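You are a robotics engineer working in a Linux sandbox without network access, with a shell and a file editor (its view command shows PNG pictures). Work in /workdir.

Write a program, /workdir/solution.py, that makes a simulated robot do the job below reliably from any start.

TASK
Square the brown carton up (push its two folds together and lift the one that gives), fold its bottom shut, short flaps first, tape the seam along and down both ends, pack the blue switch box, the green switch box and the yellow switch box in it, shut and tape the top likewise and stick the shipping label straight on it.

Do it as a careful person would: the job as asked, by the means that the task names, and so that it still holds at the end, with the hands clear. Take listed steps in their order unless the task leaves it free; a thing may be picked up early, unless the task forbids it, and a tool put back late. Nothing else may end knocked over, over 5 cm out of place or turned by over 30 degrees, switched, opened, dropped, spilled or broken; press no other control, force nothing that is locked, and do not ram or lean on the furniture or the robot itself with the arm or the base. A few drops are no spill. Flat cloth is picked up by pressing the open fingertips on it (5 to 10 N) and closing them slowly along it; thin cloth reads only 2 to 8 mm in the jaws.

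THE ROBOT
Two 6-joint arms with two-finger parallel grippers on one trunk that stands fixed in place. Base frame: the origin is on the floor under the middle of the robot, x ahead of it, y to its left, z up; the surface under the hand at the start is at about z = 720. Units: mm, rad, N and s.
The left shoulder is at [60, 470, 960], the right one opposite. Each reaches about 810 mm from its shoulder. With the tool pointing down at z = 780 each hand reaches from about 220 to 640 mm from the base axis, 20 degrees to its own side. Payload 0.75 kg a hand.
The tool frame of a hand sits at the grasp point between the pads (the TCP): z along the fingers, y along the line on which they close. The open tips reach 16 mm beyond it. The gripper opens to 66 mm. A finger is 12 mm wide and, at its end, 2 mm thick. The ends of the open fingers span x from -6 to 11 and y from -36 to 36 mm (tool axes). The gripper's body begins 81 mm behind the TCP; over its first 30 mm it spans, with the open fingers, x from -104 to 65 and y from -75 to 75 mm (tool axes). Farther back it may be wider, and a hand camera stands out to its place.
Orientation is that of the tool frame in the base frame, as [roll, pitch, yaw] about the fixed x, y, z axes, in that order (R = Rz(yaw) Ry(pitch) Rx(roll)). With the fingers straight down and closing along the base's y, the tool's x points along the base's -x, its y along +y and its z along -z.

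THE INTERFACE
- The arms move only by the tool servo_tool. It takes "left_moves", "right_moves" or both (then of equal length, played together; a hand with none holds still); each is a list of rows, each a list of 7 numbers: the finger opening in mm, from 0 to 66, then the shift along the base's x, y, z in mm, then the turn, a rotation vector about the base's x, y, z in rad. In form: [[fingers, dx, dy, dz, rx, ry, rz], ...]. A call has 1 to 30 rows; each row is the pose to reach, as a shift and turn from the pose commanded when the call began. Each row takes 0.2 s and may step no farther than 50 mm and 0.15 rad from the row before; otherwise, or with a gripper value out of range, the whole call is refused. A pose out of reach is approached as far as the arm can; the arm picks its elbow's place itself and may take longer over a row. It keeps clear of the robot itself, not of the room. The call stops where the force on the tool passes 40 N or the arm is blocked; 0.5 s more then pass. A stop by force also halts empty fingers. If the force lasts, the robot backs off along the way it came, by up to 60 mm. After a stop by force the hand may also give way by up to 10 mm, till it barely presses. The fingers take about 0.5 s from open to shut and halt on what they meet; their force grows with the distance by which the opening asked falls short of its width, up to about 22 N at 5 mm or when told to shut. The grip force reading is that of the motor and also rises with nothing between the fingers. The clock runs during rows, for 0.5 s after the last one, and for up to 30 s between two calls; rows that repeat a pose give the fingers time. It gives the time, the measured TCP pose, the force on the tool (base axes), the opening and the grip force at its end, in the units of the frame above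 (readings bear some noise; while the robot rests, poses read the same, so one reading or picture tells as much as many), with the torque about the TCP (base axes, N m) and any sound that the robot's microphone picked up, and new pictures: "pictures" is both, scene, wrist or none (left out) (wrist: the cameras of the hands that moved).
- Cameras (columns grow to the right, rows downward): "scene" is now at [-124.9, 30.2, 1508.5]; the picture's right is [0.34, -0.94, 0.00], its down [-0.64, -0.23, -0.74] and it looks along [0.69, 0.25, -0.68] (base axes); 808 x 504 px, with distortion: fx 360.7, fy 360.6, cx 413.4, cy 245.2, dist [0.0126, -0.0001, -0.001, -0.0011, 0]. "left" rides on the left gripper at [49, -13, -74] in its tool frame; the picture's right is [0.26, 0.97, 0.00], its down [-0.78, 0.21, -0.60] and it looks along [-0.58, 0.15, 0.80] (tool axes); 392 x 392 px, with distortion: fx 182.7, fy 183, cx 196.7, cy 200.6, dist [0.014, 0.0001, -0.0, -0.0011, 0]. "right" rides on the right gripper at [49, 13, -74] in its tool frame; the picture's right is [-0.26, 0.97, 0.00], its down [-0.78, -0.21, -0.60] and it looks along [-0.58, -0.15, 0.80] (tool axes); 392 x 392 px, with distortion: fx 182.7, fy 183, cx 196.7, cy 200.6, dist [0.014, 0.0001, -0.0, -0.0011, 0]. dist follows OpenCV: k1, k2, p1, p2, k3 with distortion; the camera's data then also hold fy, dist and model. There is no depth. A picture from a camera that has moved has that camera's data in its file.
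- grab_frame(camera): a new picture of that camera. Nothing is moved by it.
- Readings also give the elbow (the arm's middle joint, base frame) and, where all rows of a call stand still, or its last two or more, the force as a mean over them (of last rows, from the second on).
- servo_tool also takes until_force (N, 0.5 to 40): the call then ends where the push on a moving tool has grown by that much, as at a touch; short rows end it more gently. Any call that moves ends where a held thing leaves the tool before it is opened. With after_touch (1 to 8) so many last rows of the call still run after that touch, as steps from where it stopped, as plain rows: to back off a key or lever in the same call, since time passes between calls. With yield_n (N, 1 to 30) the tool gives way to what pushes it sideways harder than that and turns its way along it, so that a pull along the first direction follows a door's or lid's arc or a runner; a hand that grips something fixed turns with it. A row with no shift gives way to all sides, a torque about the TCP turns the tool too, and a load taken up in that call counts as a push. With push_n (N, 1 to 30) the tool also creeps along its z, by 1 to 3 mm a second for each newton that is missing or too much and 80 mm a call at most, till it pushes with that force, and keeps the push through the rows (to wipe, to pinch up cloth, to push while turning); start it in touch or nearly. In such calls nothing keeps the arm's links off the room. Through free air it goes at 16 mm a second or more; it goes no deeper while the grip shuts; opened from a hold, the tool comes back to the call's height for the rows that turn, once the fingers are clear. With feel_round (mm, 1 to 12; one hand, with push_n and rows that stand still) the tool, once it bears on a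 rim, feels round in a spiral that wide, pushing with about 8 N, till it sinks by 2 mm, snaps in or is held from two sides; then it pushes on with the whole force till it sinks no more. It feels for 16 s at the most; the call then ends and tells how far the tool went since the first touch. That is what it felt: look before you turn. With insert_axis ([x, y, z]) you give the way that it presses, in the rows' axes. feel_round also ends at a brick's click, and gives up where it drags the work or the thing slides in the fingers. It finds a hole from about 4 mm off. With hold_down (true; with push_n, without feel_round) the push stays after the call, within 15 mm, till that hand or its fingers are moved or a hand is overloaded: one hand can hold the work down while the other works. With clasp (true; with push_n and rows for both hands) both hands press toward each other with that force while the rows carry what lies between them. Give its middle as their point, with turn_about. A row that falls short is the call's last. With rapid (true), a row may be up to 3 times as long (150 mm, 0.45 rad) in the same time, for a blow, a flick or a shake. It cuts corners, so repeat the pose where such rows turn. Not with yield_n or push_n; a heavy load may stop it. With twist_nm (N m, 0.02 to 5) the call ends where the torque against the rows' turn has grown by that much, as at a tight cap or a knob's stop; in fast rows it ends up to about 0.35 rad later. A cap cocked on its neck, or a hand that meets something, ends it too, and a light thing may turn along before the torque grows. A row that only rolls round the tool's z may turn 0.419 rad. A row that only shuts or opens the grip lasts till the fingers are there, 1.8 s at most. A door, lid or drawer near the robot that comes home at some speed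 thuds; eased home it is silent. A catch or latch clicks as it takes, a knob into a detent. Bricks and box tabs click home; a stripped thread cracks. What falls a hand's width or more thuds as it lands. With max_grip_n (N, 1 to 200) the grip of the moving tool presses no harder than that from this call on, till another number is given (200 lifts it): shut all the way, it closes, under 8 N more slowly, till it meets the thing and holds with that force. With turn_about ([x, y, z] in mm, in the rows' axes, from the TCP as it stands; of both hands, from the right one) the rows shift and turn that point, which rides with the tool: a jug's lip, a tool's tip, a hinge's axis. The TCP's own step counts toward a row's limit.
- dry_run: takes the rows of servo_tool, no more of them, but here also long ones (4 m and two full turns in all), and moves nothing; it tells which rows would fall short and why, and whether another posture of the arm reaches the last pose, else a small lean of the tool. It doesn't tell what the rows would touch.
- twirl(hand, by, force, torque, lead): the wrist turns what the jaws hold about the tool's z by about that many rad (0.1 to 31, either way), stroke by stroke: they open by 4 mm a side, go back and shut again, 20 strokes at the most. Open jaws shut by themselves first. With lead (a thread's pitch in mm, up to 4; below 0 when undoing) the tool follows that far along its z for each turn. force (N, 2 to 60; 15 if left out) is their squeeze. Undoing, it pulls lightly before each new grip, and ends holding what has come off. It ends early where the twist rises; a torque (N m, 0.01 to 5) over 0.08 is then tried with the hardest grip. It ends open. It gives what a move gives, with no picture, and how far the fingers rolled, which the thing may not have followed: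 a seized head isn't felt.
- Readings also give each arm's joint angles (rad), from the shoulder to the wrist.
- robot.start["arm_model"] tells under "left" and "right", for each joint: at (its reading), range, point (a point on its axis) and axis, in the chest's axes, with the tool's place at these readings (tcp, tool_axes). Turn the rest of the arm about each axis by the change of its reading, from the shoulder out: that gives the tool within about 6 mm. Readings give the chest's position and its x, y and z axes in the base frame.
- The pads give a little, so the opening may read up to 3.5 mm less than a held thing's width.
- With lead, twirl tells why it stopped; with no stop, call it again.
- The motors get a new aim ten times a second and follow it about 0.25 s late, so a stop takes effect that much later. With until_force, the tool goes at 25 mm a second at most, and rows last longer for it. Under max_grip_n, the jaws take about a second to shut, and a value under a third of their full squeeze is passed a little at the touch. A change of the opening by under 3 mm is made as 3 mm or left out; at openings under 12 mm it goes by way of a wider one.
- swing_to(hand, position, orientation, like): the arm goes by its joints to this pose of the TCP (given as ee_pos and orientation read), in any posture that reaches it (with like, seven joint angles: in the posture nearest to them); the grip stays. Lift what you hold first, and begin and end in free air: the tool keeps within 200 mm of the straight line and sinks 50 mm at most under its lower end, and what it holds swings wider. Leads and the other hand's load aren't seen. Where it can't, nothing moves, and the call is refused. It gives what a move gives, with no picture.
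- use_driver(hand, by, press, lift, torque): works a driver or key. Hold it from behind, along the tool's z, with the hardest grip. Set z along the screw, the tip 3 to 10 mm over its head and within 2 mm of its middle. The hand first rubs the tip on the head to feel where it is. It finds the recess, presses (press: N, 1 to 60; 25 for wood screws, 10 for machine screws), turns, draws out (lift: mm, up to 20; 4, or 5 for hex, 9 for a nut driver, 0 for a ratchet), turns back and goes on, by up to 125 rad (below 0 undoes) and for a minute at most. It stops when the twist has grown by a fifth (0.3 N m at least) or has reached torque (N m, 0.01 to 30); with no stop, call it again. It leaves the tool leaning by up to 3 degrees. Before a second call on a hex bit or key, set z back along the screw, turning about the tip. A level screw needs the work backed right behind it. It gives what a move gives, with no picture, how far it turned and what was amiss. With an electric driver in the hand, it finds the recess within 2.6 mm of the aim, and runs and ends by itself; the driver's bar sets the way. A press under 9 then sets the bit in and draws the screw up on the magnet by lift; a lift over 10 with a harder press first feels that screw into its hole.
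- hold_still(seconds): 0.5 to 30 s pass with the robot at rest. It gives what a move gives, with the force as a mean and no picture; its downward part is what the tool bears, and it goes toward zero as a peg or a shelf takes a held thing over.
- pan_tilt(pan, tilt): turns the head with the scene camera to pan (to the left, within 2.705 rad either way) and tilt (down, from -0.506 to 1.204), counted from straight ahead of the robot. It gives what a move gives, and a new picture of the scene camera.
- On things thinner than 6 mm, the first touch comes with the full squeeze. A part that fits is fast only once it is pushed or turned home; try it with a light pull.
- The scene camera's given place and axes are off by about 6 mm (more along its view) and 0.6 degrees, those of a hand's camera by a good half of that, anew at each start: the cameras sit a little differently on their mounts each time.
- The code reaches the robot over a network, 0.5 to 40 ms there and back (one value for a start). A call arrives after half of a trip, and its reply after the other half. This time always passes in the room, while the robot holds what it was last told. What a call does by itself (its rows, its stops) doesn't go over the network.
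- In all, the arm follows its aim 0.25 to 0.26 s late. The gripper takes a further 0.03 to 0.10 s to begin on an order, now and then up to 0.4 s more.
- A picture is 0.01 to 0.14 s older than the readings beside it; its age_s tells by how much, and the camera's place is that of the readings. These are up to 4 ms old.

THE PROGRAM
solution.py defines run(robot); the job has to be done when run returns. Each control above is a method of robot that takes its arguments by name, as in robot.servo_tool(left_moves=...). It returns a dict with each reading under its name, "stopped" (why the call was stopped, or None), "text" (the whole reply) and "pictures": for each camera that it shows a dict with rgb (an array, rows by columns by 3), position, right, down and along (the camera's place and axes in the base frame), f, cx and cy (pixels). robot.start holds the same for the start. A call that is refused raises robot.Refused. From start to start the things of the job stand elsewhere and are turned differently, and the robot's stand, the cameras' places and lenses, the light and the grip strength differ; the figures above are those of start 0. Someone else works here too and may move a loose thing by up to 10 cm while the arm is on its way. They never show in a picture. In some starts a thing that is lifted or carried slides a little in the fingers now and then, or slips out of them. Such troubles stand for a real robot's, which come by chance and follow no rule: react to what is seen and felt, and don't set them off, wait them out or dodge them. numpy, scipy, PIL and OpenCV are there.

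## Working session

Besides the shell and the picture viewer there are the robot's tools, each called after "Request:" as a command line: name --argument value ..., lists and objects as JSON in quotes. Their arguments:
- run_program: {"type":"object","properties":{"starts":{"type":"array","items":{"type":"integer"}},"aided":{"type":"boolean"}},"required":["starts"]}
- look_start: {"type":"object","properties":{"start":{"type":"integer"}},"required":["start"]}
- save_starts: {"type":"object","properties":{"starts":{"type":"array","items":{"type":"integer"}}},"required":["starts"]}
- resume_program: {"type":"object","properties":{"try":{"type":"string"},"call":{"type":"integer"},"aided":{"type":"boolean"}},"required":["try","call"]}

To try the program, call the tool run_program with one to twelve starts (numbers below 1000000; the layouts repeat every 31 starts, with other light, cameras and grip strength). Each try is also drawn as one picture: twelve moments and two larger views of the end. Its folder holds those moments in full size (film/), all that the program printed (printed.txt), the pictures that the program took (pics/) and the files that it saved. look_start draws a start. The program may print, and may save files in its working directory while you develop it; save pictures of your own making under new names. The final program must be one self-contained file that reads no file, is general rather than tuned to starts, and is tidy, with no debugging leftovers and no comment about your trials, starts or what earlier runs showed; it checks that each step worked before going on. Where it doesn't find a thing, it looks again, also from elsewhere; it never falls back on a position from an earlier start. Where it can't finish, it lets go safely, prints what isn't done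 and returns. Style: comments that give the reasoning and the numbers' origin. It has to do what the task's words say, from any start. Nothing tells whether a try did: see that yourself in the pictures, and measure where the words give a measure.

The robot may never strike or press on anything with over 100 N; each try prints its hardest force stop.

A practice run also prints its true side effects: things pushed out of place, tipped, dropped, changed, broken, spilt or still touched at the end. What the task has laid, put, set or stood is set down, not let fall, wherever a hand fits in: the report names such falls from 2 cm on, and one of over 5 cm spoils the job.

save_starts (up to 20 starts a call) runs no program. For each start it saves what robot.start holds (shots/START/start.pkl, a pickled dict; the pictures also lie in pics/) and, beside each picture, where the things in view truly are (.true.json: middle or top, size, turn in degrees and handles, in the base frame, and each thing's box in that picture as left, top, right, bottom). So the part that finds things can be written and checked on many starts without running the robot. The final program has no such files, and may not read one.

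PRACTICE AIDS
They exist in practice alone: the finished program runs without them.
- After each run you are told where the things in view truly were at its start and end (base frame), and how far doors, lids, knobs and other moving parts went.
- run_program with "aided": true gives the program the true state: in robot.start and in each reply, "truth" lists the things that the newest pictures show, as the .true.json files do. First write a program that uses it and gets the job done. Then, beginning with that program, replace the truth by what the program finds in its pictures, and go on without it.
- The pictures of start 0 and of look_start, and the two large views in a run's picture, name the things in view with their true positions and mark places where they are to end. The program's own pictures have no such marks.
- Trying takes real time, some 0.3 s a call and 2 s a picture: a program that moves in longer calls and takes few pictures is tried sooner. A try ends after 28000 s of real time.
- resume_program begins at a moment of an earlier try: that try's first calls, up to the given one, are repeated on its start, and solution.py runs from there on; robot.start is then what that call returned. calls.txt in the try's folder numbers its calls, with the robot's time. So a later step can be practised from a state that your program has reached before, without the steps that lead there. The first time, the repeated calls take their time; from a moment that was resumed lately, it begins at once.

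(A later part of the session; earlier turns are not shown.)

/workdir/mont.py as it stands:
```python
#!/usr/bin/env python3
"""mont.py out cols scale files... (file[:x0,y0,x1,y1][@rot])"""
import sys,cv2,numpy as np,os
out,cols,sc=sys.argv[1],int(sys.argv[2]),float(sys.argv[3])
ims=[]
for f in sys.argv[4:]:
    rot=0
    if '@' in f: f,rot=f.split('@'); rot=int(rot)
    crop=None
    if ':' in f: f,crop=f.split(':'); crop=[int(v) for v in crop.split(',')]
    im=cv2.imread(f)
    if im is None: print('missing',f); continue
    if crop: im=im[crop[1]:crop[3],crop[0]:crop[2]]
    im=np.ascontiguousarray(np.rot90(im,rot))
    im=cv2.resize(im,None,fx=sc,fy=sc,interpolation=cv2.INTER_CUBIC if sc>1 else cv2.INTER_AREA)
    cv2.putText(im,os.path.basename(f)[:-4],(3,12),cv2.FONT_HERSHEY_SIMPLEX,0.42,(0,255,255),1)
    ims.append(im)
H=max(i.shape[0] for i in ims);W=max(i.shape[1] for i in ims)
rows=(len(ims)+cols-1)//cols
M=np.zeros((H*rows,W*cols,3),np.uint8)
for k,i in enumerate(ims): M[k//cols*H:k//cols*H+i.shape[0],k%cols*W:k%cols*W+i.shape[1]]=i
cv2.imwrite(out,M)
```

```bash
cd /workdir; cat src/j_shut.py src/k_tape.py src/l_turn.py; d=runs/070_start1; python3 mont.py v/a.png 3 1 $d/c246_scene.png:100,100,500,400 $d/c290_scene.png:100,100,500,400 $d/c291_left.png $d/c243_right.png $d/c287_right.png $d/c270_right.png
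```

```text
# ----------------------------------------------------------------------------------------------
# Shutting the four upper flaps.  They spring back, and a long one jams on a short one that is not
# within 4 degrees of shut, so one hand always holds what is shut while the other folds on.
# ----------------------------------------------------------------------------------------------
SKEW = 18      # degrees off the carton's length for the left hand, whose wrist would else be straight


def hook(carton, wall, angle, radius, along, off=0.0):
    """The right hand, upright and open astride a flap, whose outer finger draws that flap in."""
    point = carton.on_flap(wall, max(angle, 0), radius, along, off)[0]
    if angle < 0:                          # a flap that leans out meets the pad with its edge
        edge, face = carton.on_flap(wall, angle, FLAP, along)
        point = edge + off * level(heading(face)) - (FLAP - radius) * Z
    outer = -1 if wall == RIGHT else 1     # so turned, the hand's bulky back is away from the other hand
    return hand_at(point, aim(carton.place[2] / DEG + 90 * (wall == RIGHT), 90), OPEN, vec(3, outer * OPEN / 2, 16))


def poke(carton, angle, off=0.0):
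    """The left hand, shut, with its tip on the left flap."""
    R = aim(carton.place[2] / DEG + SKEW, np.interp(angle, (0, 90), (3, 33)))
    return hand_at(carton.on_flap(LEFT, angle, 52, 0, off)[0], R, 0.0, TIP_LOWEST)


def nip(carton, angle, opening, depth=36.0):
    """The left hand astride the front flap's left edge, turned with that flap."""
    point = carton.on_flap(FRONT, angle, 46 + 0.18 * (36 - depth), depth + 3 - LENGTH / 2, -CARD / 2)[0]
    return hand_at(point, carton.pose[1] @ rot_x(-angle * DEG) @ aim(0, 10), opening)


def holding(carton, x, y, height=0.0):
    """The left hand, open, with its tips on the shut flaps; it comes from the back, out of the tape's way."""
    return hand_at(carton.at(x, y, CARD / 2 + height), aim(carton.place[2] / DEG - 28, 29), OPEN, TIP_LOWEST)


def fold_short_flaps(job):
    carton, left, right = job.carton, job.left, job.right
    start = {wall: carton.flaps[wall] / DEG for wall in (LEFT, RIGHT)}
    approach = [{left: poke(carton, start[LEFT], 40), right: raised(hook(carton, RIGHT, start[RIGHT], 68, 28, 14), 60)},
                {left: poke(carton, start[LEFT], 12), right: hook(carton, RIGHT, start[RIGHT], 68, 28, 14)},
                {left: poke(carton, start[LEFT]), right: hook(carton, RIGHT, start[RIGHT], 68, 28)}]
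    # The two pushes cancel, so the light carton stays put.  The left flap leads at the end, to
    # come under the right hand's idle finger; the open fingers just span the gap between the flaps.
    angles = [(a, a, 68) for a in range(int(max(start.values())) + 14, 40, 14)] + [(50, 45, 68), (70, 60, 69), (86, 75, 70), (92, 90, 72)]
    stages = [{left: poke(carton, a), right: hook(carton, RIGHT, b, radius, 28)} for a, b, radius in angles]
    paths = together(*approach, *stages)
    job.begin({left: paths[left] + [nip(carton, a, 0) for a in (0, 60)] + [holding(carton, -68, 0)], right: paths[right]})
    if not job.carton_stayed():
        return False
    job.move(together(*approach[1:]), 60)
    for stage, (a, b, radius) in zip(stages, angles):
        job.move(together(stage), 50, push={left: -4.3 * carton.on_flap(LEFT, a, 0)[1], right: -4.3 * carton.on_flap(RIGHT, b, 0)[1]})
    job.move({right: [hook(carton, RIGHT, 90, 78.7, 28), raised(hook(carton, RIGHT, 90, 78.7, 28), -11)]}, 25, push={right: -5 * Z}, rest=1)
    job.carton = carton.changed(corner=SQUARE, flaps=carton.flaps * (1, 0, 1, 0, 1, 1, 1, 1) + SQUARE * vec(0, 1, 0, 1, 0, 0, 0, 0))
    return True


def fold_long_flaps(job):
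    left, right = job.left, job.right
    carton, fit = refit([job.rig.look()], job.carton)
    along, inward = carton.pose[1].T[:2]
    start = carton.flaps[FRONT] / DEG
    job.move({left: [raised(left.target, 15 * Z - 20 * along), raised(poke(carton, 90), 45 * Z - 80 * along),
                     nip(carton, start, 36, -25), nip(carton, start, 36)]}, 120)
    job.rig.grip(left, 0, rest=2)
    for a, newtons in ((20, 3), (40, 5), (60, 8)):
        job.move({left: [nip(carton, a, 0)]}, 60, push={left: -newtons * Z})

    start = carton.flaps[BACK] / DEG
    beside = hook(carton, BACK, start, 70, -10, 14)
    job.move({right: [raised(right.target, 40), raised(right.target, 125), raised(beside, 45), beside, hook(carton, BACK, start, 70, -10)]}, 150)
    for a in np.linspace(start, 46, 4)[1:]:
        push = -6.5 * carton.on_flap(BACK, a, 0)[1]
        job.move({right: [hook(carton, BACK, a, 70, -10)], left: [left.target]}, 50,
                 push={right: push, left: -0.7 * (push @ inward) * inward - 8 * Z})
    astride = hook(carton, BACK, 90, 48.7, -10)
    job.move({right: [raised(astride, 28)], left: [left.target]}, 50, push={right: -9 * Z, left: -4 * Z})
    job.move({left: [nip(carton, 60, 14)]}, rest=1)
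    job.move({left: [nip(carton, 60, 14, -25)]}, 80)
    job.move({right: [astride]}, 30, push={right: -11 * Z}, rest=1)
    job.move({left: [holding(carton, -95, 0, 25), holding(carton, -68, 0, 6)]}, 120)
    job.move({left: [holding(carton, -68, 0)]}, 30, push={left: -13 * Z}, rest=1)
    job.carton = carton.changed(flaps=np.r_[[SQUARE] * 4, carton.flaps[4:]])
    job.back_off(right, 70)
# ----------------------------------------------------------------------------------------------
# Taping.  The tape sticks where the roller presses on the seam, and parts when the gun is drawn off.
# ----------------------------------------------------------------------------------------------
# The hand in the gun's frame: the pads flat on the handle, near the roll so that the weight twists least.
GUN_GRIP = (vec(-79, -26.3, 32), aim(0, 90, 180))
GUN_MASS, GUN_CENTRE = 0.42, vec(-31, -17, 28)     # from the motors' torques with the gun in hand
GUN_BALLS = np.array([(-168, -27, 27, 24), (-125, -27, 27, 24), (0, 0, 28, 60), (68, -45, 28, 40), (100, -55, 28, 33)], float)
HANDLE_END = block("red", (20, 19, 26), (-177, -26.3, 30))     # the rest of it is mirrored in the fingers
# The roller's way: place along the carton, height over the creases, the gun's lean, and newtons
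# toward the left and downward.  The lean follows the pressing, so that little twist comes on the
# grip, as far as it can without the roll touching the bench or the carton.  The soft arm would
# hang on a corner, so the roller goes right past each one before it presses the next face.
END, TOP, TAIL = LENGTH / 2 + CARD + ROLLER_RADIUS, CARD / 2 + ROLLER_RADIUS, 50.0
UP_THE_END = ((END, -TAIL, 54, 5.5, 0), (END, -3, 54, 5.5, 0), (END, TOP, 42, 2.5, 0), (END - 20, TOP, 8, 0, 3),
              (END - 30, TOP, -5, 0, 7), (0, TOP, -9, 0, 7))
DOWN_THE_END = ((-70, TOP, -12, 0, 7), (18 - END, TOP, -22, 0, 6), (-END - 4, 9, -50, 0, 0), (-END - 4, -7, -74, 0, 0),
                (-END, -7, -74, -5, 0), (-END, -28, -76, -5, 0), (-END, -TAIL, -76, -5, 0))
LOWEST_GRIP = 900.0                # the hand hangs 60 mm below this, over the robot's own table


def hold_gun(arm, held):
    p, R = held
    arm.point, arm.load = p + R @ ROLLER, (GUN_MASS, p + R @ GUN_CENTRE)
    arm.held = np.column_stack([p + GUN_BALLS[:, :3] @ R.T, GUN_BALLS[:, 3]])
    return held


def gun_in_hand(job):
    """The gun's pose in the right tool's frame, as that hand's camera sees it."""
    arm, camera = job.right, job.rig.look("right")

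    def pose(x):                           # it can slide and turn between the pads, and the fingers give
        return compose((vec(x[0], 0, x[1]), rot_y(x[2]) @ rot_z(x[3])), invert(GUN_GRIP))

    def scene(x):
        return [(camera, part.posed(compose(arm.pose, pose(x)))) for part in (GUN[1], HANDLE_END)]

    fit = Fit(scene, (0, 0, -4 * DEG, 0), (8, 4, 0.15, 0.05), (40, 28, 20, 15, 15), spacing=3)
    say('      gun',fit.x/(1,1,DEG,DEG),round(fit.share,2),len(fit.misses)/fit.expected,np.median(np.abs(fit.misses)))
    return hold_gun(arm, pose(fit.x))


def gun_grasp(arm, place, grip):
    """The hand's pose on a gun that lies there, turned a little if the wrist would be at its end."""
    grasp = compose(on_bench(place), grip)
    for turn in (0, 3, -3, 6, -6, 9, -9):
        pose = (grasp[0], rot_z(turn * DEG) @ grasp[1])
        if arm.plan([raised(pose, 120), pose])[1] > 0.03:
            return pose
    raise Failed("the tape gun's place is out of reach")


def fetch_gun(job):
    arm = job.right
    for _ in range(2):
        grasp = gun_grasp(arm, job.places["gun"], GUN_GRIP)
        above = raised(grasp, 120)
        job.begin({arm: [(*above, 50.0), grasp]})
        cameras = [job.rig.look(), job.rig.look("right")]
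        fit = Fit(lambda x: [(camera, part.posed(on_bench(x))) for camera in cameras for part in GUN],
                  job.places["gun"], (6, 6, 0.08), (16, 10, 6, 4, 3), spacing=5)
        say('gun place',job.places["gun"]/(1,1,DEG),fit.x/(1,1,DEG),fit.share)
        job.places["gun"] = fit.x
        break
    grasp = gun_grasp(arm, job.places["gun"], GUN_GRIP)
    job.begin({arm: [raised(grasp, 120), grasp]})
    job.move({arm: [raised(grasp, 50)]})
    job.move({arm: [grasp]}, 60)
    job.rig.grip(arm, 0, rest=2)
    job.gun_home = job.places.pop("gun")
    hold_gun(arm, invert(GUN_GRIP))
    job.back_off(arm, 100, 80)
    return gun_in_hand(job)


def put_gun_back(job, held):
    arm = job.right
    held = gun_in_hand(job)
    down = gun_grasp(arm, job.gun_home, invert(held))
    job.begin({arm: [raised(down, 120), down]})
    job.move({arm: [raised(down, 15)]})
    job.move({arm: [down]}, 30, push={arm: -3 * Z}, rest=1)
    arm.point, arm.load, arm.held = TIP, None, ()
    job.rig.grip(arm, 50, rest=1)
    job.places["gun"] = job.gun_home
    job.back_off(arm, -100 * arm.target[1][:, 2])


def rolling(carton, held, x, height, lean, *_):
    """The hand whose gun has its roller there."""
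    reach = (ROLLER - GUN_GRIP[0])[:2]
    rise = np.clip((LOWEST_GRIP - carton.at(x, 0, height)[2]) / norm(reach), -1, 1)
    lean = max(lean * DEG, heading(reach) - np.arccos(rise))
    front = -Z * np.cos(lean) - X * np.sin(lean)
    R = np.column_stack([front, np.cross(-Y, front), -Y])
    return compose(compose(carton.pose, (vec(x, 0, LONG_CREASE + height) - R @ ROLLER, R)), invert(held))


def steadying(carton, height=0.0):
    """The left hand, shut, on the back flap beside the tape's way."""
    return hand_at(carton.at(-78, 58, CARD / 2 + height), aim(carton.place[2] / DEG - 36, 22), 0.0, TIP_LOWEST)


def tape(job, held):
    left, right = job.left, job.right
    carton, fit = refit([job.rig.look()], job.carton)
    say('refit',carton.place/(1,1,DEG),fit.share)
    coming, leaving = ((END + 45, -10, 54), (END + 40, -TAIL, 54), (END + 8, -TAIL, 54)), ((-END - 25, -TAIL, -76), (-END - 50, 80, -50))
    job.begin({right: [rolling(carton, held, *stage) for stage in coming + UP_THE_END + DOWN_THE_END + leaving]})
    held = gun_in_hand(job)
    job.move({right: [rolling(carton, held, *stage) for stage in coming]}, 80)

    def roll(stages):
        for stage in stages:
            job.move({right: [rolling(carton, held, *stage)]}, 50, push={right: carton.pose[1] @ vec(-stage[3], 0, -stage[4])})

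    roll(UP_THE_END)
    job.move({left: [holding(carton, -68, 0, 15), steadying(carton, 25), steadying(carton, 6)]}, 100)
    job.move({left: [steadying(carton)]}, 30, push={left: -13 * Z}, rest=1)
    roll(DOWN_THE_END)
    gun_in_hand(job)
    job.move({right: [rolling(carton, held, *stage) for stage in leaving]}, 100)
    job.back_off(left, 40)
    return held
# ----------------------------------------------------------------------------------------------
# Turning the carton over.  It is clasped by its end walls and laid on its back, then stood up again.
# ----------------------------------------------------------------------------------------------
LYING = vec(430, -200, -90 * DEG)          # turned from WORK, so that the right wrist bends less
CLASP = 7.0        # N: the carton weighs 1 N, and a fingertip sinks into its card from about 10 N


def clasping(arm, frame, roll, dip, gap=0.0):
    """A shut hand on its end wall, nearly square to it, since only the fingers' very ends have
    friction.  The spot is one from which the carton would hang back down, so it ends on its back
    whether it turns with the fingertips or swings between them."""
    s = SIDE[arm.side]
    return (*compose(frame, hand_at(vec(-s * (LENGTH / 2 + CARD + gap), -56, -12), rot_x(roll * DEG) @ aim(90 - 90 * s, dip))), 0.0)


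def lay_down(job):
    carton = job.carton
    goal = Carton("lying", LYING).changed(flaps=Carton("upright", WORK).flaps)
    start, frames = carton.pose, []
    for k in np.linspace(0, 1, 7):         # the back flap's edge, its lowest, stays 18 mm over the bench
        place = carton.place + k * (LYING - carton.place)
        height = 18 + (LONG_CREASE + FLAP) * np.cos(k * SQUARE) + (WIDTH / 2 + CARD) * np.sin(k * SQUARE)
        frames.append(compose(on_bench(place, height), (np.zeros(3), rot_x(-k * SQUARE))))
    down = raised(frames[-1], -18)
    paths = {arm: job.best(arm, [
        [raised(clasping(arm, start, roll, dip, 40), 30), clasping(arm, start, roll, dip, 14),
         *(clasping(arm, frame, roll, dip) for frame in (start, *frames, down)),
         clasping(arm, down, roll, dip, 14), raised(clasping(arm, down, roll, dip, 45), 40)]
        for dip in dips for roll in (45, 30, 60, 15, 75)], "carton") for arm, dips in ((job.left, (8, 0, 15)), (job.right, (15, 8, 20)))}
    job.begin(paths)
    if not job.carton_stayed():
        return False

    def go(first, last, newtons, speed, **options):
        job.move({arm: path[first:last] for arm, path in paths.items()}, speed, **options,
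                 push={arm: SIDE[arm.side] * newtons * start[1][:, 0] for arm in paths})

    go(1, 2, 0, 100)
    for newtons in (2, CLASP):
        go(2, 3, newtons, 30, rest=1)
    go(3, 6, CLASP, 70)
    go(6, -3, CLASP, 70)
    go(-3, -2, CLASP, 30, rest=1)
    go(-3, -2, 2, 30)
    go(-2, None, 0, 80)
    job.carton = goal
    job.park()
    job.find_carton(within=60.0, turn=16)
    return True
```

View /workdir/v/a.png

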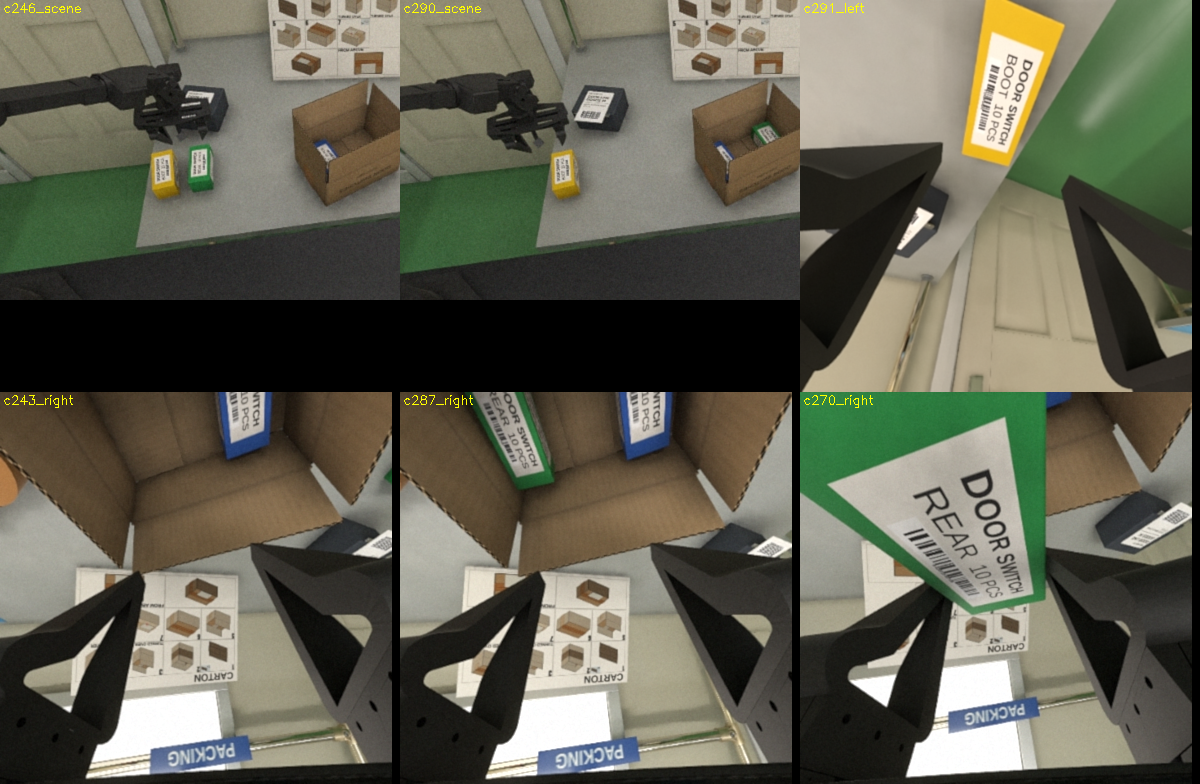

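```bash
cd /workdir; cat build.py; cat dev/harness.py 2>/dev/null || ls dev; cat dev/dry.py dev/drypatch.py; sed -n 1,200p dev/load.py
```

```text
#!/usr/bin/env python3
"""build.py [script.py [resume_try call]] : library + dev harness + script -> solution.py ; 'final' -> library only"""
import sys,glob
lib='\n\n'.join(open(f).read().rstrip('\n')+'\n' for f in sorted(glob.glob('/workdir/src/*.py')))
open('/workdir/dev/lib.py','w').write(lib)
if len(sys.argv)>1:
    if sys.argv[1]=='final': out=lib
    else:
        res=repr((sys.argv[2],int(sys.argv[3]))) if len(sys.argv)>3 else 'None'
        out=lib+'\n\nRESUME='+res+'\n'+open('/workdir/dev/harness.py').read()+'\n\n'+open(sys.argv[1]).read().replace('#GUN',open('/workdir/dev/gun.py').read())
    compile(out,'solution.py','exec'); open('/workdir/solution.py','w').write(out)
import pickle as _pk, glob as _glob, os as _os, time as _time, traceback as _tb, sys as _sys
np.set_printoptions(suppress=True,precision=1,linewidth=220)
def say(*a):
    with open('log.txt','a') as f: print(*a,file=f)
def _where():
    fs=[f.name for f in _tb.extract_stack()[:-2] if f.filename.endswith('solution.py')]
    fs=[f for f in fs if f not in('play','move','swing','run','main','call','grip','<module>','<lambda>','<listcomp>','<dictcomp>','look')]
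    return '.'.join(fs[-2:])
def _plain(o):
    if isinstance(o,Carton): return ('Carton',dict(o.__dict__))
    return o
def _unplain(o):
    if isinstance(o,tuple) and len(o)==2 and isinstance(o[0],str) and o[0]=='Carton':
        c=Carton('lying',(0,0,0)); c.__dict__.update(o[1]); return c
    return o
class DevRig(Rig):
    def __init__(s,robot):
        super().__init__(robot); s.n=0; s.mem={}; s.truth={}; s.t0=_time.time(); s.job=Job(s); s.last=''
        s.note(robot.start)
        if RESUME:
            f=f'/workdir/runs/{RESUME[0]}/state_{RESUME[1]:03d}.pkl'
            arms,s.head,s.mem=_pk.load(open(f,'rb')); s.n=RESUME[1]
            for a,d in zip(s.arms,arms): a.__dict__.update(d)
            s.job.__dict__.update({k:_unplain(v) for k,v in s.mem.get('job',{}).items()})
    def note(s,r):
        for t in r.get('truth') or []: s.truth[t['name'].replace('brown carton','c').replace(' switch box','')]=dict(t,n=s.n)
    def state(s):
        s.mem['job']={k:_plain(v) for k,v in s.job.__dict__.items() if k not in('rig','left','right')}
        return ([{k:v for k,v in a.__dict__.items() if k!='rig'} for a in s.arms],s.head,s.mem)
    def save(s): _pk.dump(s.state(),open(f'state_{s.n:03d}.pkl','wb'))
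    def call(s,name,**kw):
        s.save(); r=super().call(name,**kw); s.n+=1; s.last=r['text'] if name=='servo_tool' else s.last; s.note(r); s.reply=r
        rec={k:v for k,v in r.items() if k not in('pictures',)}; rec.update(n=s.n,what=name,where=_where(),reading={k:v for k,v in s.reading.items() if k not in('pictures','text','truth','arm_model')})
        rec['cams']={c:{k:v for k,v in p.items() if k!='rgb'} for c,p in (r.get('pictures') or {}).items()}
        for c,p in (r.get('pictures') or {}).items(): cv2.imwrite(f'c{s.n:03d}_{c}.png',p['rgb'][:,:,::-1])
        with open('log.pkl','ab') as f: _pk.dump(rec,f)
        for l in r['text'].split('\n'):
            if 'heard' in l or 'short' in l or 'left the' in l: say(f'   !{s.n}',l[:160])
        if name=='grab_frame' and r.get('truth') and 'survey' not in rec['where'] and 'take_views' not in rec['where']: s.brief(kw['camera'])
        return r
    def brief(s,cam):
        t={k:v for k,v in s.truth.items() if v['n']==s.n}; f=lambda k:('%.0f'%t[k]['now'] if k in t else '?')
        w=[t[k]['now'] if 'back' not in k else 180-t[k]['now'] for k in ('c left wall','c right wall','c back wall') if k in t]
        b=t.get('c'); m=[(vec(*t[a]['centre'])+t[c]['centre'])/2 for a,c in (('c','c back wall'),('c left wall','c right wall')) if a in t and c in t]
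        say(f'   T#{s.n}',*['%.0f'%v for v in w[:1]],'b',*[f(f'c {q} bottom flap') for q in('front','left','back','right')],'t',*[f(f'c {q} top flap') for q in('front','left','back','right')],'@',*(['%.0f'%v for v in m[0]] if m else '?'),('y%.0f t%s'%(b['yaw'],b['tilt'])) if b else '')
    def play(s,rows,*a,**kw):
        ok=super().play(rows,*a,**kw); w=_where()
        line=f"#{s.n} {w[-14:]} "
        for arm in sorted(rows,key=lambda a:a.side):
            p,R=arm.pose; t,T=arm.target
            f=lambda v:' '.join('%.0f'%x for x in v)
            line+=f"{arm.side[0].upper()} {f(arm.tip)} e {f(p-t)} a{norm(to_rotvec(R@T.T))/DEG:.0f} F {f(arm.force)} w{arm.width:.0f} | "
        if not ok or not (w.endswith('travel') or 'take_views' in w or 'survey' in w): say(line,(s.reply['stopped'] or '')[:90])
        s.save()
        if SPY and any(k in w for k in SPY) and not w.endswith('travel') and not w.endswith('begin'): s.look()
        return ok
    def T(s,*names):
        for k,t in sorted(s.truth.items()):
            if any(n in k for n in names): say('     ',k,t['n'],t.get('centre'),t.get('yaw'),t.get('tilt'))
SPY=()
_fc=find_carton
def find_carton(*a,**k):
    f=_fc(*a,**k); say('     found',None if f is None else f'{f.stance} {f.place/(1,1,DEG)} corner {f.corner/DEG:.0f} flaps {np.round(f.flaps[:4]/DEG)} share {f.share:.2f}'); return f
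def run(robot):
    rig=DevRig(robot)
    try: main(rig,rig.job)
    except Exception:
        say('\n'.join(l.replace('  File ','').split('solution.py')[-1] for l in _tb.format_exc().split('\n')[3:] if l[:4]!='    '))
    rig.save(); say('calls',rig.n,'sim',round(rig.reading['time_s']),'real',round(_time.time()-rig.t0),'cpu',round(_time.process_time()))
def qs(goals): say('   q',*[f"{a.side[0]}{np.round(inverse(a.side,*g[:2],a.goal),2).tolist() if inverse(a.side,*g[:2],a.goal) is not None else None}" for a,g in goals.items()])
"""runs solution.py against a stand-in robot that just follows; catches planning errors"""
import sys,os,pickle,glob,shutil,numpy as np,cv2
os.makedirs('/tmp/dry',exist_ok=True); os.chdir('/tmp/dry'); [os.remove(f) for f in glob.glob('*')]
G={'__name__':'sol'}; exec(compile(open('/workdir/solution.py').read(),'solution.py','exec'),G)
def recs(run):
    o=[]
    with open(f'/workdir/runs/{run}/log.pkl','rb') as f:
        while True:
            try: o.append(pickle.load(f))
            except EOFError: return o
run,call=G['RESUME']; rs=[r for r in recs(run) if r['n']<=call]
c0=cv2.imread('/workdir/runs/040_start1/c044_right.png'); r0=recs('040_start1'); pics={'scene':dict(recs('038_start1')[2]['cams']['scene'],rgb=np.zeros((504,808,3),np.uint8))}; pics['left']=pics['right']=dict([r for r in r0 if r['n']==44][0]['cams']['right'],rgb=c0*0); truth=[]
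for r in rs:
    for c,p in r['cams'].items(): pics[c]=dict(p,rgb=cv2.imread(f"/workdir/runs/{run}/c{r['n']:03d}_{c}.png")[:,:,::-1])
    if r.get('truth'): truth=r['truth']
class Bot:
    start=dict(rs[-1]['reading'],text='',truth=truth,stopped=None)
    def __getattr__(s,name):
        def f(**k):
            r=dict(s.start,stopped=None,text='',truth=truth,pictures={})
            if name=='grab_frame': r['pictures']={k['camera']:pics.get(k['camera'],pics.get('scene'))}
            return r
        return f
D=G['DevRig']; old=G['Rig'].play
def play(s,rows,*a,**k):
    ok=old(s,rows,*a,**k); s.reading=dict(s.reading)
    for arm in s.arms: s.reading[arm.side+'_joint angles']=np.insert(arm.goal-arm.offset,2,0).tolist(); s.reading[arm.side+'_grip_width']=arm.opening
    Bot.start=s.reading; return ok
G['Rig'].play=play
G['Job'].carton_stayed=lambda s:True
def fc(s,**k): return s.carton
G['Job'].find_carton=fc
if os.path.exists('/workdir/dev/drypatch.py'): exec(open('/workdir/dev/drypatch.py').read(),G)
G['run'](Bot())
for l in open('log.txt'):
    if l[0]!='#' and 'T#' not in l and l[0]!='(' and l.strip() and 'real time' not in l: print(l.rstrip()[:200])
class _F: share=0.9; x=None
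def refit(cameras,carton,*a,**k): return carton,_F
def gun_in_hand(job): return hold_gun(job.right,invert(GUN_GRIP))
_Fit=Fit
class Fit:
    def __init__(s,scene,start,*a,**k): s.x=np.array(start,float); s.share=.9; s.misses=np.zeros(9); s.expected=9
def look_round(s): s.park()
Job.look_round=look_round
import sys,pickle,glob; sys.path.insert(0,'/workdir/dev')
from lib import *
np.set_printoptions(suppress=True,precision=1,linewidth=200)
_c={}
import os
def rdir(run): return f'/workdir/runs/{run}' if os.path.isdir(f'/workdir/runs/{run}') else sorted(glob.glob(f'/workdir/runs/{run}*'))[0]
def recs(run):
    if run not in _c:
        o={}
        with open(rdir(run)+'/log.pkl','rb') as f:
            while True:
                try: r=pickle.load(f); o[r['n']]=r
                except EOFError: break
        _c[run]=o
    return _c[run]
def rig_at(run,n):
    d=rdir(run); r=recs(run)[n]
    class B: start=r['reading']
    rig=Rig(B); arms,rig.head,rig.mem=pickle.load(open(f'{d}/state_{n:03d}.pkl','rb'))
    for a,s in zip(rig.arms,arms): a.__dict__.update(s)
    rig.truth={t['name'].replace('brown carton','c').replace(' switch box',''):dict(t,n=n) for t in r.get('truth') or []}; rig.n=n
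    return rig
def cam_at(run,n):
    d=rdir(run); r=recs(run)[n]; rig=rig_at(run,n); (c,p),=r['cams'].items()
    cam=Camera(dict(p,rgb=cv2.imread(f'{d}/c{n:03d}_{c}.png')[:,:,::-1].copy()),rig,c); cam.rig=rig; return cam
def ortho(cam,pose,us,vs,h,sc=3,grid=20):
    U,V=np.meshgrid(np.arange(us[0],us[1],1/sc),np.arange(vs[1],vs[0],-1/sc))
    px=cam.project(pose[0]+np.stack([U,V,np.full_like(U,h)],-1)@pose[1].T).astype(np.float32)
    im=cv2.remap(np.ascontiguousarray(cam.rgb[:,:,::-1]),px,None,cv2.INTER_CUBIC)
    if grid:
        for u in range(int(np.ceil(us[0]/grid))*grid,us[1],grid):
            for v in range(int(np.ceil(vs[0]/grid))*grid,vs[1],grid): cv2.drawMarker(im,(int((u-us[0])*sc),int((vs[1]-v)*sc)),(0,255,255) if u==0 or v==0 else (255,255,0),cv2.MARKER_CROSS,5)
    return im
def overlay(camera,shapes,sc=2,im=None,col=(255,0,255)):
    if im is None: im=cv2.resize(np.ascontiguousarray(camera.rgb[:,:,::-1]),None,fx=sc,fy=sc,interpolation=cv2.INTER_CUBIC)
    for sh in shapes:
        for u in sh.outline(camera,3)[2]: cv2.circle(im,tuple(int(v) for v in np.round((u+.5)*sc-.5)),0,col,-1)
    return im
def sheet(ims,cols,name='/workdir/v/b.png'):
    h=max(i.shape[0] for i in ims); w=max(i.shape[1] for i in ims); o=np.zeros((h*-(-len(ims)//cols),w*cols,3),np.uint8)
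    for k,i in enumerate(ims): o[k//cols*h:k//cols*h+i.shape[0],k%cols*w:k%cols*w+i.shape[1]]=i
    cv2.imwrite(name,o)
```

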